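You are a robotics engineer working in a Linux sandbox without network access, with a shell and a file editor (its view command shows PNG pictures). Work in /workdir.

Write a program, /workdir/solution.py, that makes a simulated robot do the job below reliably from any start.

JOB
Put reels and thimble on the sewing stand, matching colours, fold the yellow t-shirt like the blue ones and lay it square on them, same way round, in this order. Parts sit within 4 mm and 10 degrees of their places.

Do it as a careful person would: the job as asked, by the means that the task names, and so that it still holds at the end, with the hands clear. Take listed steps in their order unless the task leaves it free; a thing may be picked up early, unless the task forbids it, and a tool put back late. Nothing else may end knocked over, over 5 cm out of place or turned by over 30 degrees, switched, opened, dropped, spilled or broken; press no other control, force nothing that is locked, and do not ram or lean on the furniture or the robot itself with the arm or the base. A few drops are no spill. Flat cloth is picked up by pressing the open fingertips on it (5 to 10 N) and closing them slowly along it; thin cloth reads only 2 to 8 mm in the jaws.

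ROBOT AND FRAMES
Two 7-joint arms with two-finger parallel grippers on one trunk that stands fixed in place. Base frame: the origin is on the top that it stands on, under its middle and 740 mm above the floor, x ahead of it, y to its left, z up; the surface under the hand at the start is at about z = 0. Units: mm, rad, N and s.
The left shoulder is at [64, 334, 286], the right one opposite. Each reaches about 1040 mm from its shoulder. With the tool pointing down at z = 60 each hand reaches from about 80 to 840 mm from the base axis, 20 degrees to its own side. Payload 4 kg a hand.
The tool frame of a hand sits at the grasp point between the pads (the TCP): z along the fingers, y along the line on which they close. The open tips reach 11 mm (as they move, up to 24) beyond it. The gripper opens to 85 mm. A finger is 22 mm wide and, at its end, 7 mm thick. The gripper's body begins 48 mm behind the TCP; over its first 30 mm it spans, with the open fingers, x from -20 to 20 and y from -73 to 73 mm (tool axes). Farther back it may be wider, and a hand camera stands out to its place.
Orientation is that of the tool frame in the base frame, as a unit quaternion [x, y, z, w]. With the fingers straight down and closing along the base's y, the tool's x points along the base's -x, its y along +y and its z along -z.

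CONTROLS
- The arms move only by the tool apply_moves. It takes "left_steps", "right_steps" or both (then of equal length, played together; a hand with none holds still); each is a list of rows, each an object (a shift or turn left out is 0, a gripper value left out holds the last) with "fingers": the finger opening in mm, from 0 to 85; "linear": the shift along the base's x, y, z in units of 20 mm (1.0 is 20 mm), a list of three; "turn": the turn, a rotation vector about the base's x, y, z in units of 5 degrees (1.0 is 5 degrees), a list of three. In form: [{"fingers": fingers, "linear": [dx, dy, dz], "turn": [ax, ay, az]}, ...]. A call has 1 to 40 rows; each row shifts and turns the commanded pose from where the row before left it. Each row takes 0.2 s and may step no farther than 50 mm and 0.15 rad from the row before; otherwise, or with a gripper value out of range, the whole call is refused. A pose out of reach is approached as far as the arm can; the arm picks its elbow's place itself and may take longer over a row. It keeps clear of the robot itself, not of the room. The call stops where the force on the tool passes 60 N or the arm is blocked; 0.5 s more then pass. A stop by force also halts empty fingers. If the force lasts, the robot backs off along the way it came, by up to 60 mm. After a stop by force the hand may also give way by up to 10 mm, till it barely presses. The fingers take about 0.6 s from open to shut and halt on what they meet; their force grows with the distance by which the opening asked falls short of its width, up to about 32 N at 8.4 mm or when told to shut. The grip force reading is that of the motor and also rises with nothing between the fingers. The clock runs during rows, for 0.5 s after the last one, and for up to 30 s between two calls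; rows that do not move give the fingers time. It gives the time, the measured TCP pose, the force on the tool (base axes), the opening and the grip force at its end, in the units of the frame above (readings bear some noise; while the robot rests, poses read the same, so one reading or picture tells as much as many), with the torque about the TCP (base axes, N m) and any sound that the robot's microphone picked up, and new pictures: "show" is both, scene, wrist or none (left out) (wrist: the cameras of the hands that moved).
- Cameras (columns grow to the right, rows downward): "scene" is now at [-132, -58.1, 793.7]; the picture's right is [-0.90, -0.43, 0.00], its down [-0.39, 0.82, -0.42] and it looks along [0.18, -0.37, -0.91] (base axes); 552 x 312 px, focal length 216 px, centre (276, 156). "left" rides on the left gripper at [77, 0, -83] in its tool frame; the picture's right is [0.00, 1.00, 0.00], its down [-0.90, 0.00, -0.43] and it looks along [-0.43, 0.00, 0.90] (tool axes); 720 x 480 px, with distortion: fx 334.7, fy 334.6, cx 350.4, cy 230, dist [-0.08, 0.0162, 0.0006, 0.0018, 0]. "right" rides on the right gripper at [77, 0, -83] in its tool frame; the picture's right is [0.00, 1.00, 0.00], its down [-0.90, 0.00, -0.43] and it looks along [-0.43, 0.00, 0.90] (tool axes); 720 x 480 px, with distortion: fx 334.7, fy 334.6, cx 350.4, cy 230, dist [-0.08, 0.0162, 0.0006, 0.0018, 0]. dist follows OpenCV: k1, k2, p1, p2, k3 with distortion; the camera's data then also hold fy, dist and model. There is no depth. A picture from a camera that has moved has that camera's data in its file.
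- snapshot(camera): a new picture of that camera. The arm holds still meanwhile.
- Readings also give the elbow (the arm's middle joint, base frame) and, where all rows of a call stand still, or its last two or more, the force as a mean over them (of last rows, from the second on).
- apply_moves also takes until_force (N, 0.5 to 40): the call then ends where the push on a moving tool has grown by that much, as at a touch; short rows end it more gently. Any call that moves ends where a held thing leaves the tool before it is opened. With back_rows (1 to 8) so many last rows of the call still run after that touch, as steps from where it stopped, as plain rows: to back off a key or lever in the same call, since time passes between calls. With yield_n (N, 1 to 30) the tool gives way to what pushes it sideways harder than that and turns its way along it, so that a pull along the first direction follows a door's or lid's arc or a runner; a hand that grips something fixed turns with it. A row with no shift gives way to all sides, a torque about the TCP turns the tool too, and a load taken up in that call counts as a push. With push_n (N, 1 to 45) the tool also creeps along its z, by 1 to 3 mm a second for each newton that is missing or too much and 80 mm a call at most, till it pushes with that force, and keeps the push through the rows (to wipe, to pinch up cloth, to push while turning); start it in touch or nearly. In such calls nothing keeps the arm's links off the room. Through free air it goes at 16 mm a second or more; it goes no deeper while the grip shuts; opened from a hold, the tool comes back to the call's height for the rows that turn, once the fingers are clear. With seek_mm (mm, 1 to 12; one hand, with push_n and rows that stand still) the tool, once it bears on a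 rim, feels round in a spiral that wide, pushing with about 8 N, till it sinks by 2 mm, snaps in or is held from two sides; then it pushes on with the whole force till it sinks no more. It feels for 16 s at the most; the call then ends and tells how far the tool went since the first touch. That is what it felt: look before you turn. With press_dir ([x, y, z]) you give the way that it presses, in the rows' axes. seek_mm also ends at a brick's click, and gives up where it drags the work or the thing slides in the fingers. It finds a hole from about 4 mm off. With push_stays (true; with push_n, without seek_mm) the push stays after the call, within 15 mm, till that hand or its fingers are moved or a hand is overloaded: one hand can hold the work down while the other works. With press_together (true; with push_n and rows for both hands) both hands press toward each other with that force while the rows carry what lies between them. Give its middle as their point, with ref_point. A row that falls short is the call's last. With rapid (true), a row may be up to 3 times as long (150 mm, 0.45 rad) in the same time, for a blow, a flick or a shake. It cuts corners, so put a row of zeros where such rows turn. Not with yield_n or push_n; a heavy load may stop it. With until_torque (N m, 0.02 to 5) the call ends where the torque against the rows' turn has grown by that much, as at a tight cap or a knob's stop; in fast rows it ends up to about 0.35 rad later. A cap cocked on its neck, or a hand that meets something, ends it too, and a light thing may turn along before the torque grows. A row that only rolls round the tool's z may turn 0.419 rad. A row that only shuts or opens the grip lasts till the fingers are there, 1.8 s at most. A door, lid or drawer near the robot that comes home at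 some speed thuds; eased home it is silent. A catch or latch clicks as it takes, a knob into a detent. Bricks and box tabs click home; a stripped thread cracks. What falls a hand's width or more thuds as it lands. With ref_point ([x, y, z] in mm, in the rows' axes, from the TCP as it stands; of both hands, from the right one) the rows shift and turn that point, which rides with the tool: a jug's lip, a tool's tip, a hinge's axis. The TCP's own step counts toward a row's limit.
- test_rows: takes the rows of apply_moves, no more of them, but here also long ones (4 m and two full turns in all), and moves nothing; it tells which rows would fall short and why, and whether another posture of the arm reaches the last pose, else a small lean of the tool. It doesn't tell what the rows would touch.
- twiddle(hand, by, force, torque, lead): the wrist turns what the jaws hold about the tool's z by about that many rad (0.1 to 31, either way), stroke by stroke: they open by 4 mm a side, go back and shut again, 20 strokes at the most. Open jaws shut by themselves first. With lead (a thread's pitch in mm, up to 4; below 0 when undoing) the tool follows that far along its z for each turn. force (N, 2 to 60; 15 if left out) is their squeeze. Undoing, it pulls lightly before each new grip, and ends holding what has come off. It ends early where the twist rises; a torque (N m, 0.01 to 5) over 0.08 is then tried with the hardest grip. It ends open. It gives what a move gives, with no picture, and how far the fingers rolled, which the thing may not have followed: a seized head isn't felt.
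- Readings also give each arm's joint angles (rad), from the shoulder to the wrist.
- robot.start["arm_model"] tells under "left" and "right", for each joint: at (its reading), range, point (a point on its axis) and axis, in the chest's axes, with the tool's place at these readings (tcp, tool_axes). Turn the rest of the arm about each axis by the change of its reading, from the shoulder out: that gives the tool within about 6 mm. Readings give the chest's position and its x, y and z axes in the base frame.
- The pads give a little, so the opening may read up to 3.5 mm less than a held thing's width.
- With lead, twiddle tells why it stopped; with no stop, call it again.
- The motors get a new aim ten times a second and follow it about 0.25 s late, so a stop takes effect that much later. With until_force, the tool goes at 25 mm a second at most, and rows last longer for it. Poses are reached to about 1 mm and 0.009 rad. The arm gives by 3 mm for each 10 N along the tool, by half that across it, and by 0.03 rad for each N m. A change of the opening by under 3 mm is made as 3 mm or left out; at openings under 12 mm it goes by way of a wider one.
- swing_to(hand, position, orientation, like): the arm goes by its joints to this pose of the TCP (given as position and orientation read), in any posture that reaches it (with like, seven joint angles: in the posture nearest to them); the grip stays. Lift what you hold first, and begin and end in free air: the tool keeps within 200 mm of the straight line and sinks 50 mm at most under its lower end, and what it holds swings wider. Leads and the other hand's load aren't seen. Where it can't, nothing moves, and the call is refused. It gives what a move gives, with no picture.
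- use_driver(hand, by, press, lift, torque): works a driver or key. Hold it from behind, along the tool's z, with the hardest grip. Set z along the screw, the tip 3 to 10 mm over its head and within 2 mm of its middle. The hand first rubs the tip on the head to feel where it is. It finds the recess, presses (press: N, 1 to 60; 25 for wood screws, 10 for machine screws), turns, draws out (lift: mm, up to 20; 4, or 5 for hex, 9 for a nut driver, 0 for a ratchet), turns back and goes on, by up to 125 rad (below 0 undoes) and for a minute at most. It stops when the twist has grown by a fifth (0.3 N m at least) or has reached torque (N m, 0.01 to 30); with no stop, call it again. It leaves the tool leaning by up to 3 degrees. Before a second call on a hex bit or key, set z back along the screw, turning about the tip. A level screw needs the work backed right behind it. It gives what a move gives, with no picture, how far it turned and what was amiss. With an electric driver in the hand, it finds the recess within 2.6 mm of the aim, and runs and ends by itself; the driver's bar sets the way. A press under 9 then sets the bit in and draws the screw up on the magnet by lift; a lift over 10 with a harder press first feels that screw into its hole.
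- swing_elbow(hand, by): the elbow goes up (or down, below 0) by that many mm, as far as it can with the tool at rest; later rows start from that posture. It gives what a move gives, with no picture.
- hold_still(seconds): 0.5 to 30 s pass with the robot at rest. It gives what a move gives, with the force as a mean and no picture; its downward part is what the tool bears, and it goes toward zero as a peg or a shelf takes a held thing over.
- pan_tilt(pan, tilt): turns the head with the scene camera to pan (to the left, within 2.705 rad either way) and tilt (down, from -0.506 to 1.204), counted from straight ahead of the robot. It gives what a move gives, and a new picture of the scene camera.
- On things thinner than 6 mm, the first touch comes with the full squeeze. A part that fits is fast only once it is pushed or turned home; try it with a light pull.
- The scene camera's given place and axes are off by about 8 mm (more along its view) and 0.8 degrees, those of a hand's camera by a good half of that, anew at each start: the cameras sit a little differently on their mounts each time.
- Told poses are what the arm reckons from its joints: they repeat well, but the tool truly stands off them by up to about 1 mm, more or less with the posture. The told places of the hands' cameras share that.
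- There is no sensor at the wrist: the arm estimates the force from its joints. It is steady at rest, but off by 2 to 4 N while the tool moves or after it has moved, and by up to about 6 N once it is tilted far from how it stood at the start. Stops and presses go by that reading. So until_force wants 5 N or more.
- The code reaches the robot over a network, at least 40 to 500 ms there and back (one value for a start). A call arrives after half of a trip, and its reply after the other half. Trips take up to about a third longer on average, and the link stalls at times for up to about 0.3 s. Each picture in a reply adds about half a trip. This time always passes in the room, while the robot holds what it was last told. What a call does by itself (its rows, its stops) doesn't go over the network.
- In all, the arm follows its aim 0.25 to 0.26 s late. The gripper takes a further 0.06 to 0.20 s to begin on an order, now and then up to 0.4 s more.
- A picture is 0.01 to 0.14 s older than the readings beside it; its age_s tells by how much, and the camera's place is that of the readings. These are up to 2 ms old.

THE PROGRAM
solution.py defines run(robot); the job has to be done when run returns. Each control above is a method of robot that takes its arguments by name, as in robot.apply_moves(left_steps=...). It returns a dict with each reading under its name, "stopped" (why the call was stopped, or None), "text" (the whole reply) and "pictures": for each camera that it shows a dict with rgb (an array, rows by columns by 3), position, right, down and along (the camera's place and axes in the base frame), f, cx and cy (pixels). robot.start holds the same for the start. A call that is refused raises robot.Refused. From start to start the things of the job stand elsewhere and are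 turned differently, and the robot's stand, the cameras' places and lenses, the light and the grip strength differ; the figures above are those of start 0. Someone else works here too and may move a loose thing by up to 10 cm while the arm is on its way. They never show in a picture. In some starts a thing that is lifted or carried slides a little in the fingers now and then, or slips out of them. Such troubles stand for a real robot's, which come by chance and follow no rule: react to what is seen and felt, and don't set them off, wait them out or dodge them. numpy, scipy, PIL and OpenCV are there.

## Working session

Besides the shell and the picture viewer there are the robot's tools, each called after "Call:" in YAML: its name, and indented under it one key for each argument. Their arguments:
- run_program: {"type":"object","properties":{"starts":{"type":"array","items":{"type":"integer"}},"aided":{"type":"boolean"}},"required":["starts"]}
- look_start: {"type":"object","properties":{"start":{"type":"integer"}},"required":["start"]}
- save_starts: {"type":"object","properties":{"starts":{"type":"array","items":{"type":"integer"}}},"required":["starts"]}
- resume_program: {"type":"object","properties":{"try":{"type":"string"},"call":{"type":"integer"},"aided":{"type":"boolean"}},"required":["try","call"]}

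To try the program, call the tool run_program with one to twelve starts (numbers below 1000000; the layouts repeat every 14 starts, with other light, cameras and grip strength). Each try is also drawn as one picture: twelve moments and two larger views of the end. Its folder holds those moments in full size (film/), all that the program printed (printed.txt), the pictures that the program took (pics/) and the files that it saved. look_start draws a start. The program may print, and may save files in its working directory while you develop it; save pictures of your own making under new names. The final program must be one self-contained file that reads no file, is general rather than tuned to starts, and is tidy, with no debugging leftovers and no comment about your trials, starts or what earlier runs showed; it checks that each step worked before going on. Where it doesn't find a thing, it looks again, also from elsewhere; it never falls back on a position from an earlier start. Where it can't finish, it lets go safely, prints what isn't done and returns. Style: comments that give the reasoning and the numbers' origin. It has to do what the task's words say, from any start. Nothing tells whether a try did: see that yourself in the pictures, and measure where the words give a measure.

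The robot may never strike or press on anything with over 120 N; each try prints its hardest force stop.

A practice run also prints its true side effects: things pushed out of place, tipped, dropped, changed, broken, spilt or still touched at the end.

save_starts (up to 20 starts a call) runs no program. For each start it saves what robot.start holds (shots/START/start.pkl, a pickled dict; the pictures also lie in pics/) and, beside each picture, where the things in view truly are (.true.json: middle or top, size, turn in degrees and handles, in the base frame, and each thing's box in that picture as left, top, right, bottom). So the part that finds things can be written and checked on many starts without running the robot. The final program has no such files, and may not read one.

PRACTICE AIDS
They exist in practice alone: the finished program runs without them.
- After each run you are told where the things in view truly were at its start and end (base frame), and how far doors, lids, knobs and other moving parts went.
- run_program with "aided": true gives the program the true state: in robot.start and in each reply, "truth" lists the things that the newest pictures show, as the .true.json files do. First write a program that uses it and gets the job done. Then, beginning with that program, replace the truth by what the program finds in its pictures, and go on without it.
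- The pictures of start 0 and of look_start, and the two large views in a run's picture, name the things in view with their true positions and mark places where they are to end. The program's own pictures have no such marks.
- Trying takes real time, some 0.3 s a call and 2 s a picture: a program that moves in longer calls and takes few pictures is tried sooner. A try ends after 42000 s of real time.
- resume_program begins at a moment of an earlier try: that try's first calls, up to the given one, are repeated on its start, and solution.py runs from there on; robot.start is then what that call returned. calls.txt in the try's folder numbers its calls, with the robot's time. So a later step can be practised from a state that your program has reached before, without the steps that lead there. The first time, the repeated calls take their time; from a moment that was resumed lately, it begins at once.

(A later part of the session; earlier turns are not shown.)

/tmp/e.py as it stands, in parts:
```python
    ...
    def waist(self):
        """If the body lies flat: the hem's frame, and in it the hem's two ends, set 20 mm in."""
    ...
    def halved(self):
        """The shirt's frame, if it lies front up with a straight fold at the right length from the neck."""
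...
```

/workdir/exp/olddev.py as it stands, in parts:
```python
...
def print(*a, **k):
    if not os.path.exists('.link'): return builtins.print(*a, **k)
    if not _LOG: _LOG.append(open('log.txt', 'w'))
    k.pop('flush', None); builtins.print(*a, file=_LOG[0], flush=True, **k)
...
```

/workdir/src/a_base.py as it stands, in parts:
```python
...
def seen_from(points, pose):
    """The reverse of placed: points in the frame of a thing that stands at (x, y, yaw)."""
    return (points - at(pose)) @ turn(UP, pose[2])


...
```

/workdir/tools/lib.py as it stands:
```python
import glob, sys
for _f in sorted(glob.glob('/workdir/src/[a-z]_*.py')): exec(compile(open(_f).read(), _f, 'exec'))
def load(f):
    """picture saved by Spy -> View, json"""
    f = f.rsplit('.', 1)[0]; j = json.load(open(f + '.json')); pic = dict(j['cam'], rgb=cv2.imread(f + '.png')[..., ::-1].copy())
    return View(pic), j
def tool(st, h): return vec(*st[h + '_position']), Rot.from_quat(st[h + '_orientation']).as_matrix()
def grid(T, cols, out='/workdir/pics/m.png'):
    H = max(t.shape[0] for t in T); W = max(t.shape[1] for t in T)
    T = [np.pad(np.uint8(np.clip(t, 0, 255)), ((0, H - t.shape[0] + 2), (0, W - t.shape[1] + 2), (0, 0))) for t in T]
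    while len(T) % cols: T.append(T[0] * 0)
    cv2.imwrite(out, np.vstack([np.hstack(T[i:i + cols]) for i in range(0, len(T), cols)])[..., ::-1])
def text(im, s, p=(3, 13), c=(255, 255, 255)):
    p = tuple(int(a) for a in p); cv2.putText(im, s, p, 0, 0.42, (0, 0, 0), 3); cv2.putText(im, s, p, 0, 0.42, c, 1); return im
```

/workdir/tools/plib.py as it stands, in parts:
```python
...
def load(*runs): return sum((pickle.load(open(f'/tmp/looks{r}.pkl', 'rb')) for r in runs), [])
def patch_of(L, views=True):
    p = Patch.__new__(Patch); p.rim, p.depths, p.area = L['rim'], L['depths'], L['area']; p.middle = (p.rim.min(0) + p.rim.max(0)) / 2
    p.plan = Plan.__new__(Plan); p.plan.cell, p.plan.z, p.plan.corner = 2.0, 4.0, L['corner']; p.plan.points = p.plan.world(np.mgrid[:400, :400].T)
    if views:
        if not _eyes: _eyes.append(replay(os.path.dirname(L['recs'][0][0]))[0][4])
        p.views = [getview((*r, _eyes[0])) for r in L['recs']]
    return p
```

```bash
cd /workdir && cat src/f_parts.py; cat tools/plib.py tools/ptest.py tools/pcache.py
```

```text
# ---------------------------------------------------------------- reels and thimble

LEANS = (0, -0.2, 0.2, -0.35, 0.4, 0.55, 0.7)   # close to its own foot an arm can only come in leaning
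# A quarter turn that starts at this lean keeps both camera and wrist 30 mm over the top.
TIPPING_LEAN = -0.6
CARRY = POST_TOP + 22               # height of a carried part's foot; it may slide 20 mm in the fingers


def grip_reach(height, lean):
    """How far beyond the TCP a part's middle sits when the 22 mm wide fingertips stay 2.5 mm over its foot."""
    return finger_reach(25) - (height / 2 - 2.5 - 11 * np.sin(abs(lean))) / np.cos(lean)


def best_yaw(body, hand, centre, lean, reach, fingers):
    """The cost of the easiest way round to hold a round part at a place, and that grip."""
    keys = [Key(centre, leaning(yaw, lean), fingers, EXACT, reach) for yaw in YAWS]
    return cheapest((grip_cost(body, hand, key), key) for key in keys)


def held_pose(view, R, part):
    """Where a part sits in the fingers, which let it slide and swing only in their own plane."""
    def poses(trials):
        return (part.centre + trials[:, :1] * R[:, 0] + trials[:, 1:2] * R[:, 2],
                Rot.from_rotvec(trials[:, 2:] * R[:, 1]).apply(part.axis))

    def score(trials):
        doubt = 0.012 if part.name == "thimble" else 0.002  # the gleam on brass has edges of its own
        return (edge_strength(view, part_edges(view, part.name, *poses(trials), 0.9), True)
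                - doubt * np.minimum(norm(trials * (1, 1, 30)), 12))

    trials = combinations(np.arange(-8, 8.1, 0.7), np.arange(-4, 18.1, 0.7), np.arange(-0.36, 0.37, 0.06))
    best = climb(score, trials[score(trials).argmax()], (1, 1, 0.07))[0]
    return Part(part.name, *(a[0] for a in poses(best[None])))


class Sewing:
    """Puts each reel on the pin of its colour, then the thimble on the post."""

    def __init__(self, scene, views):
        self.scene, self.body, self.table = scene, scene.body, scene.table
        self.stand = find_stand(views, self.table)
        self.glimpsed = [p.centre for p in upright_parts(views, self.table)]
        self.parts, self.lost = {}, {}
        self.hand = self.origin = self.width = None

    # ---- knowing where things are

    def name_parts(self):
        """The survey shows the reels from above and to 1 cm; their threads need a closer look from aside."""
        def off_stand(point):
            return norm(at(point - self.stand.middle)) > STAND_RADIUS + 8

        while self.glimpsed:
            spot = self.glimpsed.pop()
            if off_stand(spot) and all(norm(p.centre - spot) > 18 for p in self.parts.values()):
                found = upright_parts([self.scene.look_at(spot, 0.5, 290)], self.table, spot)
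                self.parts.update((p.name, p) for p in found if p.name != "reel" and off_stand(p.centre))

    def note_room(self, wanted=None):
        things = [(*p.centre[:2], size(p.name)[0] / 2, size(p.name)[1]) for p in self.parts.values() if p.name != wanted]
        things += [(*seat[:2], REEL_RADIUS, DECK + REEL_HEIGHT) for seat in self.stand.seats.values()]
        things += [(*self.stand.middle[:2], r, z) for r, z in ((STAND_RADIUS, DECK), (THIMBLE_RADIUS, POST_TOP + 5))]
        self.body.room.things["sewing"] = things

    def goal(self, name):
        """The middle of a part in its place; the thimble hangs on the post 6 mm under the post's top."""
        if name == "thimble":
            return at(self.stand.middle, POST_TOP - 6)
        return self.stand.seats[name] + REEL_HEIGHT / 2 * UP

    def missing(self, variant):
        """Finds the stand anew and gives the parts that are not in their places on it."""
        self.stand = self.stand or find_stand(self.scene.survey(variant), self.table)
        if self.stand:
            view = self.scene.look_at(self.stand.middle, 0.22, 260)
            self.stand = find_stand([view], self.table, self.stand.middle) or stand_again(view, self.stand)
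        if not self.stand:
            raise Trouble("the stand is not to be seen")
        self.note_room()
        names = []
        for name in (*THREADS, "thimble"):
            part = part_again(view, Part(name, self.goal(name), UP))
            top, kind = (ring(6, 9), YELLOW) if name == "thimble" else (ring(9, REEL_HEIGHT / 2), WOOD | BROWN)
            if not part or norm(part.centre - self.goal(name)) > 4 or share([view], part.centre + top, kind) < 0.7:
                names.append(name)
        return names

    def search(self, name, variant):
        """Finds a part anew in whatever pose it lies: about where it was lost, else anywhere on the top."""
        def spots():
            if name in self.lost:
                yield self.lost.pop(name)
            yield from peaks(*likely_poses(self.scene.survey(variant), self.table, self.stand, name), 0.12, 150)[:3]

        for spot in spots():
            for _ in range(2):  # far off the middle of the pictures the pose is too rough
                views = [self.scene.look_at(at(spot, 15), 0.5, 280)]
                views.append(self.scene.look_at(at(spot, 15), 0.5, 280, bearing(views[0].eye - spot[:3]) + vec(2, -2)))
                part = stray_part(views, self.table, self.stand, name, spot)
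                if not part or norm(part.centre[:2] - spot[:2]) < 90:
                    break
                spot = part.centre
            if part:
                return self.way_round(part) if name == "thimble" else part
        raise Trouble(f"the {name} part is not to be seen")

    def way_round(self, thimble):
        """Points the thimble's axis to its dome: the other end shows its dark inside."""
        def light(end):
            spot = thimble.centre + THIMBLE_HEIGHT / 2 * end
            view = self.scene.look_at(spot, 0.2, 200) if end[2] > 0.7 else self.scene.look_at(spot, 0.75, 220, [bearing(end)])
            disc = spot + np.vstack([ring(2), ring(5)]) @ facing(view, spot, end)
            return np.median(sample(view.colour, view.project(disc))[:, 2])

        # From above, the dome is at least as bright as the top, and the inside half as bright at most.
        other = np.log(0.7) if thimble.axis[2] > 0.7 else light(-thimble.axis)
        return thimble._replace(axis=thimble.axis * np.sign(light(thimble.axis) - other))

    # ---- handling

    def holding(self):
        return abs(self.body.opening(self.hand) + 2 - self.width) < 4  # the pads give by about 2 mm

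    def pick(self, part, take):
        """Takes a part up after a last look from just above; gives it as it sits in the tool frame."""
        body, hand = self.body, self.hand
        view = self.scene.look_from(hand, take._replace(p=take.p + 70 * UP), take._replace(p=take.p + 45 * UP))
        seen = part_again(view, part)
        if not seen or (part.name in THREADS and thread_colour(view, seen) not in (None, part.name)):
            raise Trouble(f"the {part.name} part is not where it was")
        way = seen.centre - body.position(hand, take.reach)
        body.shift({hand: at(way)})
        body.shift({hand: way[2] * UP}, step=5, until_force=10)
        self.width, R = extent(part, take.R[:, 1]), body.axes(hand)
        if norm(body.position(hand, take.reach) - seen.centre) > 5:
            raise Trouble("the fingers met something on their way down")
        body.grip([hand], self.width - 10)
        if not self.holding():
            raise Trouble(f"the {part.name} part is not in the fingers")
        held = Part(part.name, (seen.centre - body.position(hand)) @ R * (1, 0, 1), part.axis @ R)
        self.origin = Key(body.position(hand), R, take.fingers, EXACT)
        body.shift({hand: (CARRY + extent(part, UP) / 2 - seen.centre[2]) * UP}, step=30)
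        return held

    def set_down(self, put):
        body, hand = self.body, self.hand
        over = put._replace(fingers=None)
        body.travel(hand, over._replace(p=put.p + CARRY * UP), over._replace(p=put.p + 22 * UP))
        body.shift({hand: (put.p - body.position(hand, put.reach))[2] * UP}, step=4, until_force=7)
        self.let_go(put.fingers)

    def let_go(self, opening):
        body, hand = self.body, self.hand
        body.grip([hand], *np.minimum((body.opening(hand) + 5, opening), 85))
        self.origin = None
        body.shift({hand: max(140 - body.position(hand)[2], 1) * UP}, step=25)

    def tip(self, part):
        """Turns a fallen part toward upright by a quarter; from a cramped place it is only moved into the open."""
        body, plans = self.body, []
        for hand in HANDS:
            for quarter, yaw in enumerate(bearing(part.axis) + YAWS[::4]):
                turns = part.axis[2] < -0.7 or quarter == 0 or (quarter == 2 and part.name in THREADS)
                for lean in LEANS + (TIPPING_LEAN,) * int(turns):
                    R = leaning(yaw, lean)
                    take = Key(part.centre, R, extent(part, R[:, 1]) + 14, EXACT, grip_reach(extent(part, UP), lean))
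                    plans.append((grip_cost(body, hand, take) + (lean != TIPPING_LEAN) * (1 + abs(lean)), hand, lean, quarter, take))
        _, self.hand, lean, quarter, take = cheapest(plans)
        spot = self.scene.open_spot(self.hand, part.centre)
        if lean == TIPPING_LEAN:
            height = sum(size(part.name)) - extent(part, UP)
            take = take._replace(reach=max(take.reach, grip_reach(height, lean + np.pi / 2)))
            put = best_yaw(body, self.hand, at(spot, height / 2), lean + np.pi / 2, take.reach, take.fingers)[1]
        else:
            put = best_yaw(body, self.hand, at(spot, extent(part, UP) / 2), TIPPING_LEAN, take.reach, take.fingers)[1]
            put = put._replace(R=leaning(bearing(put.R[:, 0]) + quarter * np.pi / 2, lean))
        body.make_way(self.hand, [take, put])
        self.pick(part, take)
        self.set_down(put)

    def seat(self, part):
        """Takes an upright part to its place."""
        body, (width, height), plans = self.body, size(part.name), []
        for lean in LEANS:
            for hand in sorted(HANDS, key=lambda h: norm(body.arm[h].shoulder - self.stand.middle)):
                if not plans or cheapest(plans)[0] > 0.25 + 3 * lean ** 2:
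                    cost, take = best_yaw(body, hand, part.centre, lean, grip_reach(height, lean), width + 22)
                    more, put = best_yaw(body, hand, self.goal(part.name), lean, take.reach, width + 12)
                    plans.append((cost + more + 3 * lean ** 2, hand, take, put))
        _, self.hand, take, put = cheapest(plans)
        body.make_way(self.hand, [take, put])
        held = self.pick(part, take)
        body.travel(self.hand, put._replace(p=at(put.p, CARRY + height / 2), fingers=None))
        for _ in range(4):
            held, home = self.insert(held)
            if home:
                return self.let_go(put.fingers)
            body.shift({self.hand: 15 * UP})
        raise Trouble(f"the {part.name} part does not go onto its place")

    def insert(self, held):
        """One go from just over the place.  Part and stand are measured in one picture, so its errors cancel."""
        body, hand, name = self.body, self.hand, held.name
        view, tcp, R = self.scene.eyes.look(hand), body.position(hand), body.axes(hand)
        (width, height), top = size(name), POST_TOP if name == "thimble" else PIN_TOP
        part = held_pose(view, R, Part(name, tcp + R @ held.centre, R @ held.axis))
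        held = Part(name, (part.centre - tcp) @ R, part.axis @ R)
        if not self.holding() or (name in THREADS and thread_colour(view, part) not in (None, name)):
            raise Trouble(f"the fingers do not hold the {name} part")
        view.cover(part.centre + np.vstack([ring(width / 2 + 1, z) for z in (-height / 2, height)]))
        stand = stand_again(view, self.stand)
        if not stand:
            raise Trouble("the stand is not where it was")
        self.stand, depth = stand, top + height / 2 - self.goal(name)[2]

        def way():
            return self.goal(name) - body.position(hand) - body.axes(hand) @ held.centre

        R = Rot.from_rotvec(np.cross(part.axis, UP)).as_matrix() @ R
        body.move({hand: Key(self.goal(name) + (depth + 5) * UP - R @ held.centre, R, None, EXACT)}, step=15)
        body.shift({hand: at(way())})
        body.shift({hand: (way()[2] - 1) * UP}, step=4, until_force=7)
        log('   DOWN', way())
        if -way()[2] > depth / 2 and self.holding():
            body.play({hand: [{}] * 2}, push_n=9, seek_mm=4, press_dir=[0, 0, -1])
            log('   SEEK', way())
        return held, -way()[2] < depth / 2  # from half way on it can only slide home

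    def fetch(self, name, variant):
        """One step for a part: onto the stand if it is upright, else toward upright.  Tells whether it is on."""
        self.note_room(name)
        part = self.parts.pop(name, None) or self.search(name, variant)
        if part.axis[2] > 0.7 and norm(part.centre - self.goal(name)) < 4:
            return True
        try:
            (self.seat if part.axis[2] > 0.7 else self.tip)(part)
        except Trouble:
            if self.origin and self.holding():
                self.body.unjam()
                self.set_down(self.origin)
            else:
                self.let_go(self.body.opening(self.hand) + 5)
            raise
        finally:
            self.lost[name] = self.body.position(self.hand)
        return part.axis[2] > 0.7

    def run(self, doubt=False):
        """Gives the parts that are not in their places at the end.  In doubt, it first looks which are."""
        names, doubt, checked = [*THREADS, "thimble"], doubt or not self.stand, False
        tries = dict.fromkeys(names, 0)
        for step in range(24):
            try:
                self.body.unjam()
                if doubt:
                    names, doubt, checked = self.missing(step), False, True
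                self.name_parts()
                name = next((name for name in names if tries[name] < 7), None)
                if not name and checked:
                    break
                doubt, checked = not name, False
                if name:
                    tries[name] += 1
                    if self.fetch(name, tries[name]):
                        names.remove(name)
            except Trouble as trouble:
                log('   TROUBLE', trouble)
                doubt = True
        return names
exec(open('/workdir/tools/ortho.py').read().split("if __name__")[0])
_eyes = []
def load(*runs): return sum((pickle.load(open(f'/tmp/looks{r}.pkl', 'rb')) for r in runs), [])
def patch_of(L, views=True):
    p = Patch.__new__(Patch); p.rim, p.depths, p.area = L['rim'], L['depths'], L['area']; p.middle = (p.rim.min(0) + p.rim.max(0)) / 2
    p.plan = Plan.__new__(Plan); p.plan.cell, p.plan.z, p.plan.corner = 2.0, 4.0, L['corner']; p.plan.points = p.plan.world(np.mgrid[:400, :400].T)
    if views:
        if not _eyes: _eyes.append(replay(os.path.dirname(L['recs'][0][0]))[0][4])
        p.views = [getview((*r, _eyes[0])) for r in L['recs']]
    return p
"""ptest.py run tags starts... : what the Patch methods make of saved looks"""
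import sys; A = sys.argv[1:]
exec(open('/workdir/tools/ortho.py').read().split("if __name__")[0]); T = []
_l = []; log = lambda *a: _l.append(' '.join(map(str, a)).strip())
cell = float(os.environ.get('CELL', 2.1)); half = vec(*eval(os.environ.get('HALF', '250,290')))
for s in A[2:]:
    for g in groups(f'/workdir/runs/{A[0]}_start{s}', A[1].split(',')):
        if os.environ.get("CALLS") and str(g[0][3]['call']) not in os.environ['CALLS'].split(','): continue
        V = [getview(r) for r in g]; _l.clear(); t0 = time.time()
        try: p = Patch(V, np.mean([v.ground(vec(350, 200)) for v in V[:2]], 0), YELLOW, brink=g[0][3].get('brink', np.inf))
        except Trouble as e: print(s, e); continue
        pose, face = p.collar(); hv = p.halved(pose) if face > 0 else None; w = p.waist(); free = lambda P: P[:, 0] < g[0][3].get("brink", 1e9) - 28; cf = [c for c in (p.cuff(pose, sd, free) for sd in (-1, 1)) if c is not None]; hv = hv is not None and (hv, -p.span(hv, 0)[1])
        pl, im = picture(V, p.middle, half, cell); im = im[::-1].copy()
        px = lambda P: np.int32(pl.cells(np.asarray(P)) * (1, -1) + (0, len(im) - 1))
        if face: 
            cv2.polylines(im, [px(placed(COLLAR, pose))], False, (255, 0, 0) if face > 0 else (0, 0, 255))
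            if not w and not hv:
                for c in cf: cv2.circle(im, tuple(px(c)), 3, (255, 0, 255), -1)
        if not face and not w: cv2.circle(im, tuple(px(p.sleeve(free))), 4, (0, 0, 255), -1)
        if w:
            cv2.polylines(im, [px(placed(SKIRT, w[0]))], False, (0, 255, 0))
            for c in placed(w[1], w[0]): cv2.circle(im, tuple(px(c)), 3, (0, 128, 0), -1)
        if hv: cv2.polylines(im, [px(placed([(-89, 0, 0), (-89, -hv[1], 0), (89, -hv[1], 0), (89, 0, 0)], hv[0]))], False, (0, 255, 255))
        t = g[-1][3]['truth'].get('yellow t-shirt')
        if t:
            for k, c in zip('0123N', t['own_corners'] + [t['neck']]): text(im, k, px(vec(*c)) + (-4, 4), (255, 120, 255))
        print(s, g[0][3]['call'], face, *_l, round(time.time() - t0, 1)); T.append(text(im, f"{s} {g[0][2]} #{g[0][3]['call']} f{face} {p.area/1000:.0f}"))
grid(T, int(os.environ.get('COLS', 6)))
"""pcache.py runs... : cache the looks"""
import sys; A = sys.argv[1:]
exec(open('/workdir/tools/ortho.py').read().split("if __name__")[0])
for run in A:
    out = []
    for d in sorted(glob.glob(f'/workdir/runs/{run}_start*'), key=lambda d: int(d.split('start')[1])):
        for g in groups(d, ['spread', 'flatten', 'halve', 'after', 'drape']):
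            V = [getview(r) for r in g[:2]]
            try: p = Patch(V, np.mean([v.ground(vec(350, 200)) for v in V], 0), YELLOW)
            except Trouble: continue
            t = g[-1][3]['truth'].get('yellow t-shirt')
            out.append(dict(name=f"{run[1:]}/{d.split('start')[1]} {g[0][2][:2]} #{g[0][3]['call']}", recs=[r[:4] for r in g[:2]], rim=p.rim, depths=p.depths, corner=p.plan.corner, area=p.area, truth=np.array(t['own_corners'] + [t['neck']]), brink=g[0][3].get('brink', 1e9)))
    pickle.dump(out, open(f'/tmp/looks{run}.pkl', 'wb')); print(run, len(out))
```

```bash
cd /workdir && cat tools/ortho.py tools/st.sh; cat > /tmp/h1.py <<'EOF'
import sys
exec(open('/workdir/tools/plib.py').read())
_l = []; log = lambda *a: _l.append(' '.join(map(str, a)).strip())
for L in load(*sys.argv[1:]):
    p = patch_of(L); _l.clear(); t0 = time.time()
    hv = p.halved(); t1 = time.time(); w = p.waist()
    T = L['truth']
    print(L['name'], int(p.area / 1000), 'HV' if hv is not None else '--', 'W' if w else '-', *_l, '' if hv is None else seen_from(T[4], hv)[:2], round(t1 - t0, 1))
EOF
python3 /tmp/h1.py 022 021
```

```text
"""ortho.py run tags [starts] : rows = tries, columns = stages, top-down views"""
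exec(open('/workdir/tools/lib.py').read())
class Rb:
    def __init__(s, st): s.start = dict(st, arm_model=ARM_MODEL); s.start['chest position'] = [0, 0, 285.7]
def replay(d):
    """all pictures of a try as corrected views"""
    out = []; eyes = None
    for f in sorted(glob.glob(d + '/v*.png')):
        j = json.load(open(f[:-4] + '.json')); _, cam, tag = os.path.basename(f)[:-4].split('_', 2)
        if eyes is None:
            eyes = Eyes.__new__(Eyes); eyes.body = Body(Rb(j['st'])); eyes.lights = {h: [] for h in HANDS}; eyes.leaflet = np.zeros((0, 3)); eyes.fix = {h: np.zeros(6) for h in HANDS}
        out.append((f, cam, tag, j, eyes))
    return out
def getview(rec):
    f, cam, tag, j, eyes = rec; eyes.body.state.update(j['st'])
    if 'fix' in j and cam in HANDS and not os.environ.get('REFIX'): eyes.fix[cam] = vec(*j['fix'][cam]); eyes.lights[cam] = [0] * 9
    return eyes.view(cam, dict(j['cam'], rgb=cv2.imread(f)[..., ::-1].copy()))
def groups(d, tags=None):
    G = []
    for r in replay(d):
        if r[1] == 'scene' or (tags and r[2] not in tags): continue
        if G and G[-1][-1][2] == r[2] and r[3]['call'] - G[-1][-1][3]['call'] <= 3: G[-1].append(r)
        else: G.append([r])
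    return G
def picture(views, mid, half, cell, z=4):
    W = []
    for v in views:
        w = copy(v); w.colour = v.rgb * (130 / np.median(v.rgb[np.abs(v.colour).max(2) < .1], 0)).astype(np.float32); W.append(w)
    p = Plan(W, mid, half, cell, z); return p, np.uint8(np.clip(p.colour, 0, 255)).copy()
def zoom(v, c, parts=(), half=60, k=2, label=''):
    uv = np.int32(np.clip(v.project(c), half, vec(720, 480) - half)); im = np.uint8(np.clip((v.rgb / np.percentile(v.rgb, 90)) ** .8 * 170, 0, 255))[uv[1] - half:uv[1] + half, uv[0] - half:uv[0] + half]
    im = cv2.resize(im, None, fx=k, fy=k, interpolation=cv2.INTER_CUBIC)
    for p in parts:
        for q in ((v.project(part_edges(v, p.name, p.centre[None], p.axis[None])).reshape(-1, 2) - uv + half + .5) * k).astype(int):
            if (q >= 0).all() and (q < len(im)).all(): im[q[1], q[0]] = (0, 255, 255)
    return text(im, label)
if __name__ == '__main__':
    run, tags = sys.argv[1], sys.argv[2].split(','); cell = float(os.environ.get('CELL', 2.2)); rows = []
    ds = [f'/workdir/runs/{run}_start{s}' for s in sys.argv[3:]] or sorted(glob.glob(f'/workdir/runs/{run}_start*'), key=lambda d: int(d.split('start')[1]))
    for d in ds:
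        row = []
        for g in groups(d, tags):
            t = g[-1][3]['truth'].get('yellow t-shirt'); V = [getview(r) for r in g]
            p = Plan(V, np.mean([v.ground(vec(350, 200)) for v in V], 0), 450, 6); m = p.patch(p.kinds == YELLOW); mid = (p.points[m].min(0) + p.points[m].max(0)) / 2 if m.any() else p.points.mean((0, 1))
            p, im = picture(V, mid, vec(*eval(os.environ.get('HALF', '250,270'))), cell, 50 if g[0][2] == 'end' else 4)
            im = im[::-1].copy()
            if t and not os.environ.get('PLAIN'):
                for k, c in zip('0123N', t['own_corners'] + [t['neck']]):
                    u = p.cells(vec(*c)); text(im, k, (u[0] - 4, len(im) - u[1] + 4), (255, 120, 255))
            row.append(text(im, f"{d.split('start')[1]} {g[0][2]} #{g[0][3]['call']}"))
        rows.append(row)
    if os.environ.get('COLS'): grid(sum(rows, []), int(os.environ['COLS']))
    else:
        n = max(map(len, rows)); grid(sum([r + [r[0] * 0] * (n - len(r)) for r in rows if r], []), n)
#!/bin/bash
r=$1; shift
for s in "$@"; do echo == $s; grep -E "STAGE|LENGTH|CUFFS|HEM|HALVED|TROUBLE|COLLAR|CHOSEN|NEAT|PUSH" /workdir/runs/${r}_start$s/log.txt | sed -E 's/\{.lean.*//; s/^ +//; s/  +/ /g; s/\.[0-9]( |\])/\1/g; s/(COLLAR[^;]*);.*/\1/; s/(HALVED[^[]*)\[.*/\1/' | cut -c1-110 | tr '\n' '|' | sed 's/|STAGE /\n/g'; echo; done
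22/14 sp #113 88 -- - HALVED 0.52 310.0 42.0 HEM [ 354.4 -319.6   78.6] 0.31 88604.0  0.5
22/14 sp #130 108 -- W HALVED 0.78 314.0 2.0 HEM [ 429.1 -316.2   87.8] 0.87 108452.0  0.6
22/14 ha #140 73 -- - HALVED 0.71 211.0 3.0 0.008 19.5 HEM [ 445.6 -273.6  103. ] 0.55 73060.0  0.7
22/14 sp #171 98 -- - HALVED 0.45 385.0 34.0 HEM [ 421.4 -315.9   81.6] 0.34 98852.0  0.6
22/17 sp #113 95 -- - HALVED 0.47 392.0 33.0 HEM [ 438.5 -222.9  122.1] 0.31 95092.0  0.5
22/17 fl #127 107 -- W HALVED 0.85 307.0 2.0 HEM [ 471.7 -225.9  125.4] 0.81 107560.0  0.5
22/17 ha #137 65 -- - HALVED 0.36 208.0 28.0 HEM [ 437.3 -339.6  111.5] 0.25 65268.0  0.5
22/17 sp #161 103 -- - HALVED 0.38 413.0 31.0 HEM [ 493.9 -334.5  110.4] 0.3 103168.0  0.6
22/17 fl #175 111 -- W HALVED 0.68 324.0 2.0 HEM [ 502.4 -251.8  118.5] 0.68 111216.0  0.6
22/18 sp #133 73 -- - HALVED 0.49 162.0 44.0 HEM [ 378.9 -356.4   76.5] 0.24 73008.0  0.6
22/18 sp #150 69 -- - HALVED 0.68 170.0 20.0 HEM [ 369.7 -420.8   60.7] 0.28 69892.0  0.7
22/18 sp #176 60 -- - HALVED 0.38 158.0 27.0 HEM [ 432.7 -399.5   85.2] 0.2 60624.0  0.5
22/19 sp #171 103 -- W HALVED 0.68 300.0 5.0 HEM [406.6 -94.3  99.5] 0.62 103796.0  0.6
22/19 sp #194 109 -- W HALVED 0.77 318.0 5.0 HEM [ 406.2 -156.1   95.1] 0.87 109948.0  0.6
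22/19 af #215 33 -- - HALVED 0.0 133.0 54.0 HEM [343.9  93.5  37.8] 0.0 33744.0  0.3
22/21 sp #121 80 -- - HALVED 0.33 178.0 28.0 HEM [258.6 160.4  59.8] 0.28 80344.0  0.7
22/21 sp #151 77 -- - HALVED 0.18 191.0 24.0 HEM [241.4 450.8 140.7] 0.35 77884.0  0.6
22/25 sp #129 76 -- - HALVED 0.44 265.0 84.0 HEM [ 322.5 -411.7   81.4] 0.3 76180.0  0.5
22/25 sp #150 102 -- W HALVED 0.82 303.0 6.0 HEM [ 412.4 -294.8   88.7] 0.85 102148.0  0.6
22/25 ha #164 76 HV - HALVED 0.82 206.0 4.0 0.043 3.0 HEM [ 367.2 -347.9   89.7] 0.36 76076.0 [-2.6  4.9] 0.6
22/29 sp #102 83 -- - HALVED 0.55 235.0 17.0 HEM [ 375.1 -210.1  102.8] 0.38 83420.0  0.5
22/29 fl #114 101 -- W HALVED 0.74 312.0 3.0 HEM [ 417.3 -311.1   97.2] 0.66 101412.0  0.5
22/29 sp #130 82 -- - HALVED 0.46 335.0 39.0 HEM [ 351.4 -234.5   94.9] 0.35 82716.0  0.5
22/29 fl #143 100 -- W HALVED 0.85 307.0 3.0 HEM [ 411.8 -305.7   95.1] 0.68 100400.0  0.5
22/29 sp #159 87 -- - HALVED 0.5 239.0 16.0 HEM [ 363.1 -245.5  102.2] 0.36 87220.0  0.5
22/37 sp #152 117 -- - HALVED 0.31 347.0 19.0 HEM [ 493.9 -315.9   82.9] 0.34 117852.0  0.6
22/37 sp #170 101 -- - HALVED 0.45 234.0 17.0 HEM [ 472.8 -330.8   90.2] 0.32 101584.0  0.5
22/37 fl #182 111 -- W HALVED 0.59 328.0 8.0 HEM [ 506.1 -279.8  102. ] 0.57 111840.0  0.6
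22/37 ha #192 72 HV - HALVED 0.79 209.0 4.0 0.042 0.0 HEM [ 490.2 -350.9   87.8] 0.43 72824.0 [ -0.2 -13. ] 0.6
22/38 sp #213 69 -- - HALVED 0.35 180.0 14.0 HEM [293.2 -97.5 107. ] 0.25 69952.0  0.6
22/38 fl #233 93 -- W HALVED 0.72 283.0 8.0 HEM [417.7 -46.2  92.8] 0.58 93652.0  0.5
22/38 af #257 33 -- - HALVED 0.05 128.0 20.0 HEM [231.1  27.2  55.7] 0.17 33920.0  0.3
22/44 sp #99 79 -- - HALVED 0.45 214.0 15.0 HEM [ 397.7 -333.3   81.4] 0.34 79764.0  0.5
22/44 sp #118 91 -- - HALVED 0.43 260.0 17.0 HEM [ 441.1 -263.3   93.3] 0.32 91964.0  0.5
22/44 sp #137 130 -- W HALVED 0.88 381.0 3.0 HEM [ 502.2 -261.7  100.2] 0.87 130308.0  0.7
22/44 ha #147 72 HV - HALVED 0.71 208.0 4.0 0.048 16.5 HEM [ 483.9 -265.2  104.8] 0.32 72320.0 [-4.1  4.9] 0.6
22/50 af #163 25 -- - HALVED 0.0 146.0 449.0 HEM [ 305.3 -242.9   32.1] 0.0 25008.0  0.4
22/50 sp #194 82 -- - HALVED 0.48 178.0 14.0 HEM [ 269.5 -447.    34.3] 0.3 82004.0  0.5
22/174 sp #96 92 -- - HALVED 0.48 399.0 36.0 HEM [ 414.2 -251.2  103.5] 0.35 92932.0  0.6
22/174 fl #108 108 -- W HALVED 0.75 315.0 3.0 HEM [ 438.8 -220.8  109.5] 0.74 108096.0  0.6
22/174 ha #118 75 HV - HALVED 0.81 211.0 3.0 0.041 16.5 HEM [ 452.3 -194.4  116. ] 0.36 75172.0 [-2.5 -4.2] 0.6
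21/14 sp #98 90 -- - HALVED 0.51 376.0 35.0 HEM [ 385.1 -332.5   77. ] 0.3 90432.0  0.5
21/14 ha #113 70 -- - HALVED 0.38 186.0 11.0 HEM [ 346.6 -140.4  130.9] 0.29 70156.0  0.5
21/14 af #146 37 -- - HALVED 0.0 161.0 449.0 HEM [343.2 -33.4  32.1] 0.0 37364.0  0.3
21/14 af #162 23 -- - HALVED 0.0 155.0 449.0 HEM [ 305.  -451.7   82.2] 0.0 23500.0  0.3
21/14 sp #187 89 -- - HALVED 0.33 246.0 32.0 HEM [ 386.1 -258.8  102.7] 0.3 89600.0  0.5
21/14 ha #197 62 -- - HALVED 0.09 198.0 23.0 HEM [ 385.8 -143.7  131.8] 0.33 62784.0  0.4
21/14 ha #207 46 -- - HALVED 0.01 220.0 28.0 HEM [ 356.  -236.7  138.2] 0.12 46768.0  0.4
21/17 sp #124 86 -- - HALVED 0.45 361.0 38.0 HEM [ 397.2 -241.7  127.2] 0.32 86656.0  0.6
21/17 ha #135 64 HV - HALVED 0.61 192.0 7.0 0.02 21.0 HEM [ 459.1 -331.5   81.3] 0.29 64016.0 [ -2.3 -61.6] 0.6
21/17 sp #164 113 -- W HALVED 0.79 321.0 3.0 HEM [ 498.5 -273.6  113.9] 0.77 113708.0  0.6
21/17 sp #181 86 -- - HALVED 0.55 234.0 13.0 HEM [ 410.6 -284.6  126.2] 0.32 86752.0  0.5
21/17 ha #192 68 -- - HALVED 0.54 190.0 3.0 HEM [ 456.9 -338.   107.4] 0.31 68064.0  0.5
21/17 sp #215 119 -- W HALVED 0.71 335.0 8.0 HEM [ 513.4 -233.8  118. ] 0.76 119316.0  0.7
21/17 sp #232 78 -- - HALVED 0.75 206.0 2.0 -0.0 24.0 HEM [ 360.4 -472.4   52.4] 0.4 78896.0  0.8
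21/18 sp #117 65 -- - HALVED 0.19 178.0 33.0 HEM [ 420.4 -414.8   71.9] 0.32 65788.0  0.6
21/18 sp #141 62 -- - HALVED 0.33 127.0 38.0 HEM [ 306.7 -215.2  146.1] 0.25 62540.0  0.6
21/18 sp #160 88 -- - HALVED 0.37 343.0 45.0 HEM [ 409.4 -442.5   66.6] 0.3 88188.0  0.5
21/18 ha #171 61 HV - HALVED 0.5 196.0 10.0 0.023 22.5 HEM [ 452.9 -319.1   87. ] 0.39 61040.0 [  0.6 -32.7] 0.6
21/18 sp #194 110 -- W HALVED 0.79 320.0 3.0 HEM [ 492.3 -229.2  116. ] 0.75 110832.0  0.6
21/18 sp #212 82 -- - HALVED 0.46 220.0 16.0 HEM [ 405.6 -294.6  126.7] 0.33 82568.0  0.5
21/18 ha #223 64 -- - HALVED 0.52 194.0 5.0 0.003 -22.5 HEM [ 447.6 -358.2   77. ] 0.38 64808.0  0.6
21/18 sp #239 109 -- W HALVED 0.49 317.0 14.0 HEM [ 535.4 -300.4  112. ] 0.68 109936.0  0.6
21/21 sp #112 85 -- - HALVED 0.62 179.0 21.0 HEM [325.5 209.3  75.4] 0.27 85388.0  0.7
21/21 ha #123 66 -- - HALVED 0.54 205.0 14.0 HEM [520.9 117.8  78.9] 0.29 66912.0  0.5
21/21 sp #154 89 -- - HALVED 0.42 286.0 23.0 HEM [296.7 196.8  32.5] 0.21 89672.0  0.5
21/21 sp #177 89 -- - HALVED 0.53 413.0 27.0 HEM [345.3 286.6  87.4] 0.29 89444.0  0.5
21/21 ha #187 63 HV - HALVED 0.52 199.0 6.0 0.029 -19.5 HEM [551.2 129.4  92.8] 0.43 63916.0 [  1.3 -51.9] 0.6
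21/25 sp #99 96 -- - HALVED 0.39 260.0 15.0 HEM [ 386.2 -323.4   77.1] 0.33 96068.0  0.5
21/25 ha #113 60 -- - HALVED 0.34 200.0 9.0 0.001 21.0 HEM [ 336.1 -207.3  116. ] 0.49 60160.0  0.5
21/25 af #128 49 -- - HALVED 0.52 152.0 4.0 HEM [ 308.4 -333.3   81.4] 0.25 49436.0  0.4
21/25 sp #157 103 -- W HALVED 0.81 289.0 7.0 HEM [ 411.  -299.3   88. ] 0.85 103664.0  0.6
21/25 sp #175 81 -- - HALVED 0.45 222.0 17.0 HEM [ 343.7 -319.1   86. ] 0.29 81488.0  0.5
21/25 ha #186 57 -- - HALVED 0.06 179.0 33.0 HEM [ 340.1 -215.9  103.5] 0.38 57612.0  0.4
21/25 sp #211 102 -- W HALVED 0.85 296.0 4.0 HEM [ 413.7 -275.3   90.3] 0.87 102532.0  0.6
21/25 sp #229 83 -- - HALVED 0.4 228.0 19.0 HEM [ 352.1 -298.1   83.9] 0.3 83428.0  0.5
21/25 ha #240 60 -- - HALVED 0.35 177.0 23.0 HEM [ 337.5 -206.7  111.2] 0.32 60860.0  0.4
21/29 sp #107 88 -- - HALVED 0.53 247.0 16.0 HEM [ 363.5 -248.   102. ] 0.37 88580.0  0.5
21/29 ha #119 63 -- - HALVED 0.3 191.0 6.0 0.017 -9.0 HEM [ 442.2 -296.4   91.8] 0.41 63512.0  0.6
21/29 sp #148 73 -- - HALVED 0.16 193.0 22.0 HEM [ 343.3 -239.7   95.6] 0.34 73572.0  0.6
21/29 sp #167 107 -- W HALVED 0.85 312.0 4.0 HEM [ 447.  -298.4   85.7] 0.89 107660.0  0.6
21/29 sp #183 87 -- - HALVED 0.48 237.0 17.0 HEM [ 369.1 -263.8   97.4] 0.36 87152.0  0.5
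21/29 ha #193 66 -- - HALVED 0.32 187.0 11.0 HEM [ 440.  -291.8   76. ] 0.28 66864.0  0.5
21/29 sp #211 94 -- - HALVED 0.32 389.0 33.0 HEM [ 391.5 -352.4   75.1] 0.31 94524.0  0.5
21/29 sp #242 64 -- - HALVED 0.4 153.0 28.0 HEM [ 249.5 -288.8   60. ] 0.17 64728.0  0.6
21/37 sp #153 72 -- - HALVED 0.35 187.0 27.0 HEM [ 318.4 -285.   145.1] 0.22 72660.0  0.6
21/37 sp #172 85 -- - HALVED 0.39 216.0 40.0 HEM [ 317.8 -172.6  148.7] 0.24 85976.0  0.7
21/37 sp #190 89 -- - HALVED 0.41 246.0 17.0 HEM [ 414.9 -338.3   87.8] 0.31 89440.0  0.5
21/37 ha #202 74 HV - HALVED 0.63 210.0 8.0 0.025 1.5 HEM [ 462.3 -363.5   67.9] 0.32 74980.0 [   6.5 -102.3] 0.6
21/37 sp #231 89 -- - HALVED 0.57 239.0 12.0 HEM [ 424.5 -275.6   97.4] 0.31 89488.0  0.5
21/37 ha #243 71 -- - HALVED 0.32 201.0 7.0 0.008 24.0 HEM [ 407.7 -197.5  125.4] 0.25 71552.0  0.6
21/37 sp #260 64 -- - HALVED 0.33 122.0 16.0 HEM [ 355.  -497.    46.3] 0.21 64468.0  0.6
21/37 sp #277 81 -- - HALVED 0.19 176.0 449.0 HEM [ 329.1 -355.1   73.2] 0.26 81036.0  0.5
21/40 sp #130 71 -- - HALVED 0.26 153.0 30.0 HEM [ 268.4 -133.5  147.6] 0.28 71336.0  0.6
21/40 sp #150 96 -- - HALVED 0.45 378.0 36.0 HEM [ 405.9 -364.1   48.5] 0.27 96436.0  0.6
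21/40 ha #163 73 HV - HALVED 0.57 206.0 7.0 0.021 -22.5 HEM [ 426.4 -402.4   59.7] 0.44 73632.0 [  37.8 -111.2] 0.7
21/40 sp #187 104 -- W HALVED 0.78 301.0 4.0 HEM [ 456.2 -175.9  120.6] 0.77 104300.0  0.6
21/40 sp #218 78 -- - HALVED 0.49 210.0 9.0 0.003 24.0 HEM [ 412.5 -376.3   72.4] 0.29 78940.0  0.7
21/40 sp #237 85 -- - HALVED 0.5 266.0 8.0 HEM [ 411.7 -427.7   64.6] 0.32 85548.0  0.6
21/40 sp #267 67 -- - HALVED 0.47 179.0 39.0 HEM [ 297.  -169.8  142.8] 0.33 67400.0  0.6
21/44 sp #106 123 -- W HALVED 0.7 352.0 6.0 HEM [ 532.4 -238.3  105.1] 0.78 123980.0  0.7
21/44 sp #125 87 -- - HALVED 0.51 241.0 16.0 HEM [ 425.3 -234.7  116.8] 0.34 87256.0  0.5
21/44 ha #136 68 -- - HALVED 0.51 198.0 10.0 0.004 13.5 HEM [ 405.  -199.7  130.3] 0.28 68844.0  0.6
21/44 sp #153 76 -- - HALVED 0.61 166.0 21.0 HEM [ 335.1 -182.4  145.1] 0.2 76948.0  0.4
21/44 sp #170 85 -- - HALVED 0.37 243.0 15.0 HEM [ 441.9 -287.8   90.5] 0.3 85992.0  0.5
21/44 ha #183 69 -- - HALVED 0.4 182.0 4.0 HEM [ 391.8 -184.3  130.5] 0.21 69548.0  0.5
21/44 sp #208 81 -- - HALVED 0.52 204.0 5.0 -0.0 -24.0 HEM [ 389.1 -318.    72.8] 0.23 81900.0  0.6
21/44 sp #225 84 -- - HALVED 0.35 225.0 14.0 HEM [ 426.9 -289.6   97. ] 0.29 84968.0  0.5
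21/44 ha #240 67 -- - HALVED 0.37 181.0 8.0 HEM [ 408.  -214.8  114. ] 0.29 67396.0  0.5
21/50 af #131 31 -- - HALVED 0.0 133.0 31.0 HEM [ 326.6 -368.4   77.6] 0.02 31272.0  0.2
21/50 sp #153 110 -- W HALVED 0.88 317.0 1.0 HEM [ 424.7 -312.6   90.5] 0.89 110028.0  0.6
21/50 sp #172 81 -- - HALVED 0.55 373.0 33.0 HEM [ 350.2 -273.6  100.1] 0.35 81304.0  0.5
21/50 ha #183 61 -- - HALVED 0.48 191.0 10.0 0.015 19.5 HEM [ 344.5 -264.4  128. ] 0.35 61336.0  0.5
21/50 sp #209 126 -- W HALVED 0.8 340.0 2.0 HEM [ 443.3 -309.9   95.1] 0.86 126140.0  0.7
21/50 sp #227 86 -- - HALVED 0.58 232.0 13.0 HEM [ 352.2 -301.5   96.7] 0.33 86716.0  0.5
21/50 ha #239 72 -- - HALVED 0.65 207.0 7.0 0.015 9.0 HEM [ 344.1 -259.2  113.2] 0.4 72108.0  0.7
21/50 sp #271 83 -- - HALVED 0.49 285.0 67.0 HEM [ 340.4 -297.4   85.6] 0.3 83932.0  0.5
21/174 sp #95 88 -- - HALVED 0.47 366.0 37.0 HEM [ 374.5 -282.4  100. ] 0.35 88572.0  0.6
21/174 ha #105 77 -- - HALVED 0.29 200.0 7.0 -0.0 24.0 HEM [ 436.5 -309.3   95.9] 0.23 77880.0  0.7
21/174 sp #122 109 -- W HALVED 0.79 307.0 2.0 HEM [ 449.2 -362.9   84.5] 0.83 109136.0  0.6
21/174 sp #139 86 -- - HALVED 0.56 236.0 13.0 HEM [ 361.8 -283.6  104.3] 0.31 86752.0  0.5
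21/174 ha #149 72 -- - HALVED 0.53 204.0 8.0 0.011 -24.0 HEM [ 441.8 -322.5   87. ] 0.43 72440.0  0.7
21/174 sp #165 107 -- W HALVED 0.86 307.0 3.0 HEM [ 438.7 -365.2   80.5] 0.84 107700.0  0.6
21/174 sp #182 86 -- - HALVED 0.53 231.0 13.0 HEM [ 349.6 -277.1  104.1] 0.32 86080.0  0.5
21/174 ha #192 69 -- - HALVED 0.59 209.0 9.0 -0.003 24.0 HEM [ 442.1 -350.6   83.9] 0.46 69688.0  0.7
21/174 sp #209 109 -- W HALVED 0.86 308.0 3.0 HEM [ 444.6 -370.8   81.8] 0.85 109012.0  0.6
21/174 sp #226 87 -- - HALVED 0.55 238.0 10.0 HEM [ 356.1 -279.7  106.8] 0.32 87500.0  0.5
21/174 ha #236 67 -- - HALVED 0.45 204.0 7.0 -0.003 24.0 HEM [ 442.7 -352.8   68.9] 0.39 67896.0  0.6
```

```bash
cd /workdir && python3 /tmp/h1.py 019 020 | grep -E " ha |HV| fl " | sed -E 's/HEM \[[^]]*\]/HEM/' | cut -c1-110
```

```text
19/0 fl #181 106 -- W HALVED 0.92 305.0 3.0 HEM 0.87 106080.0  0.6
19/0 ha #191 80 -- - HALVED 0.77 233.0 4.0 HEM 0.44 80504.0  0.5
19/0 fl #204 138 -- W HALVED 0.74 394.0 4.0 HEM 0.68 138860.0  0.6
19/0 ha #217 80 -- - HALVED 0.7 233.0 4.0 HEM 0.42 80652.0  0.6
19/0 fl #229 139 -- W HALVED 0.66 401.0 5.0 HEM 0.66 139784.0  0.6
19/0 ha #241 82 -- - HALVED 0.67 235.0 5.0 HEM 0.4 82828.0  0.6
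19/0 fl #253 139 -- W HALVED 0.62 397.0 6.0 HEM 0.66 139732.0  0.6
19/0 ha #266 83 -- - HALVED 0.59 232.0 3.0 HEM 0.35 83028.0  0.6
19/0 fl #278 138 -- W HALVED 0.63 395.0 6.0 HEM 0.66 138284.0  0.6
19/1 ha #134 78 -- - HALVED 0.74 235.0 3.0 HEM 0.44 78016.0  0.5
19/1 fl #168 97 -- W HALVED 0.78 308.0 4.0 HEM 0.68 97672.0  0.5
19/1 fl #223 98 -- W HALVED 0.84 296.0 1.0 HEM 0.72 98400.0  0.5
19/2 fl #118 103 -- W HALVED 0.81 308.0 4.0 HEM 0.8 103424.0  0.6
19/2 ha #132 58 -- - HALVED 0.3 170.0 52.0 HEM 0.36 58096.0  0.5
19/2 fl #172 104 -- W HALVED 0.82 307.0 3.0 HEM 0.75 104468.0  0.6
19/2 ha #182 77 -- - HALVED 0.7 228.0 3.0 HEM 0.35 77596.0  0.5
19/2 fl #194 136 -- W HALVED 0.82 398.0 1.0 HEM 0.79 136728.0  0.7
19/2 ha #207 79 -- - HALVED 0.62 226.0 2.0 HEM 0.33 79240.0  0.5
19/2 fl #219 136 -- W HALVED 0.66 403.0 7.0 HEM 0.78 136728.0  0.6
19/2 ha #231 81 -- - HALVED 0.64 233.0 4.0 HEM 0.34 81060.0  0.5
19/3 fl #156 107 -- W HALVED 0.73 316.0 2.0 HEM 0.75 107936.0  0.7
19/4 fl #152 106 -- - HALVED 0.44 314.0 14.0 HEM 0.65 106316.0  0.6
19/4 ha #165 80 -- - HALVED 0.83 234.0 4.0 HEM 0.43 80724.0  0.5
19/4 fl #201 107 -- W HALVED 0.7 294.0 2.0 HEM 0.82 107764.0  0.6
19/4 ha #211 78 -- - HALVED 0.86 236.0 2.0 HEM 0.5 78196.0  0.5
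19/5 fl #124 98 -- W HALVED 0.75 293.0 5.0 HEM 0.8 98216.0  0.5
19/5 fl #173 94 -- - HALVED 0.58 268.0 14.0 HEM 0.53 94432.0  0.5
19/5 ha #186 72 -- - HALVED 0.69 216.0 13.0 HEM 0.44 72792.0  0.5
19/5 fl #198 94 -- - HALVED 0.71 255.0 16.0 HEM 0.59 94276.0  0.5
19/6 ha #131 77 -- - HALVED 0.79 227.0 2.0 HEM 0.39 77292.0  0.4
19/6 fl #188 104 -- W HALVED 0.89 313.0 3.0 HEM 0.8 104220.0  0.5
19/6 ha #199 77 -- - HALVED 0.89 225.0 3.0 HEM 0.41 77588.0  0.5
19/8 fl #127 101 -- W HALVED 0.86 301.0 2.0 HEM 0.85 101372.0  0.6
19/8 ha #138 77 -- - HALVED 0.85 233.0 5.0 HEM 0.47 77900.0  0.5
19/8 fl #150 124 -- W HALVED 0.81 341.0 6.0 HEM 0.81 124100.0  0.6
19/8 ha #163 82 -- - HALVED 0.58 236.0 4.0 HEM 0.39 82612.0  0.5
19/8 fl #175 123 -- W HALVED 0.8 344.0 5.0 HEM 0.86 123648.0  0.5
19/8 ha #187 82 -- - HALVED 0.67 236.0 5.0 HEM 0.41 82860.0  0.5
19/8 fl #199 125 -- W HALVED 0.81 344.0 5.0 HEM 0.81 125828.0  0.6
19/8 ha #213 81 -- - HALVED 0.6 230.0 7.0 HEM 0.44 81648.0  0.6
20/0 fl #130 106 -- W HALVED 0.89 312.0 3.0 HEM 0.83 106992.0  0.6
20/0 ha #141 75 -- - HALVED 0.81 220.0 4.0 HEM 0.37 75096.0  0.5
20/1 fl #113 102 -- W HALVED 0.9 311.0 2.0 HEM 0.8 102900.0  0.6
20/1 ha #124 76 HV - HALVED 0.79 217.0 4.0 0.042 10.5 HEM 0.31 76640.0 [-4.2  3.8] 0.6
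20/2 fl #158 100 -- W HALVED 0.77 290.0 4.0 HEM 0.72 100892.0  0.6
20/2 ha #169 90 -- - HALVED 0.23 257.0 14.0 HEM 0.28 90644.0  0.6
20/2 fl #181 104 -- W HALVED 0.85 301.0 2.0 HEM 0.79 104168.0  0.6
20/2 ha #191 73 HV - HALVED 0.83 214.0 3.0 0.036 12.0 HEM 0.38 73648.0 [-2.4  4.7] 0.6
20/3 ha #238 74 HV - HALVED 0.83 209.0 5.0 0.042 -1.5 HEM 0.38 74624.0 [-4.2  6.9] 0.6
20/6 ha #119 74 HV - HALVED 0.75 213.0 3.0 0.045 19.5 HEM 0.34 74120.0 [-0.1  3.9] 0.6
20/8 ha #155 66 -- - HALVED 0.76 191.0 3.0 -0.001 21.0 HEM 0.54 66392.0  0.6
20/8 fl #275 107 -- W HALVED 0.91 312.0 4.0 HEM 0.88 107236.0  0.6
20/8 ha #285 76 -- - HALVED 0.82 222.0 4.0 HEM 0.4 76876.0  0.5
20/9 ha #225 72 HV - HALVED 0.91 211.0 2.0 0.042 0.0 HEM 0.42 72624.0 [-0.4  5.1] 0.6
20/12 ha #195 75 -- - HALVED 0.44 233.0 17.0 HEM 0.38 75568.0  0.6
20/12 fl #225 105 -- W HALVED 0.68 317.0 4.0 HEM 0.71 105748.0  0.6
20/12 ha #236 72 HV - HALVED 0.79 211.0 4.0 0.042 -12.0 HEM 0.36 72384.0 [4.1 5.9] 0.6
20/13 fl #199 104 -- W HALVED 0.81 307.0 5.0 HEM 0.76 104292.0  0.6
20/13 ha #210 74 HV - HALVED 0.86 211.0 1.0 0.041 -7.5 HEM 0.38 74456.0 [-0.6  2. ] 0.6
20/15 ha #129 73 HV - HALVED 0.85 217.0 2.0 0.041 -6.0 HEM 0.41 73796.0 [3.1 5.6] 0.6
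20/16 fl #134 99 -- W HALVED 0.74 293.0 2.0 HEM 0.75 99740.0  0.5
20/16 ha #145 33 -- - HALVED 0.33 136.0 25.0 HEM 0.11 33820.0  0.3
20/26 fl #151 104 -- W HALVED 0.8 311.0 3.0 HEM 0.76 104092.0  0.6
20/26 ha #161 75 -- - HALVED 0.74 220.0 4.0 HEM 0.34 75912.0  0.4
```

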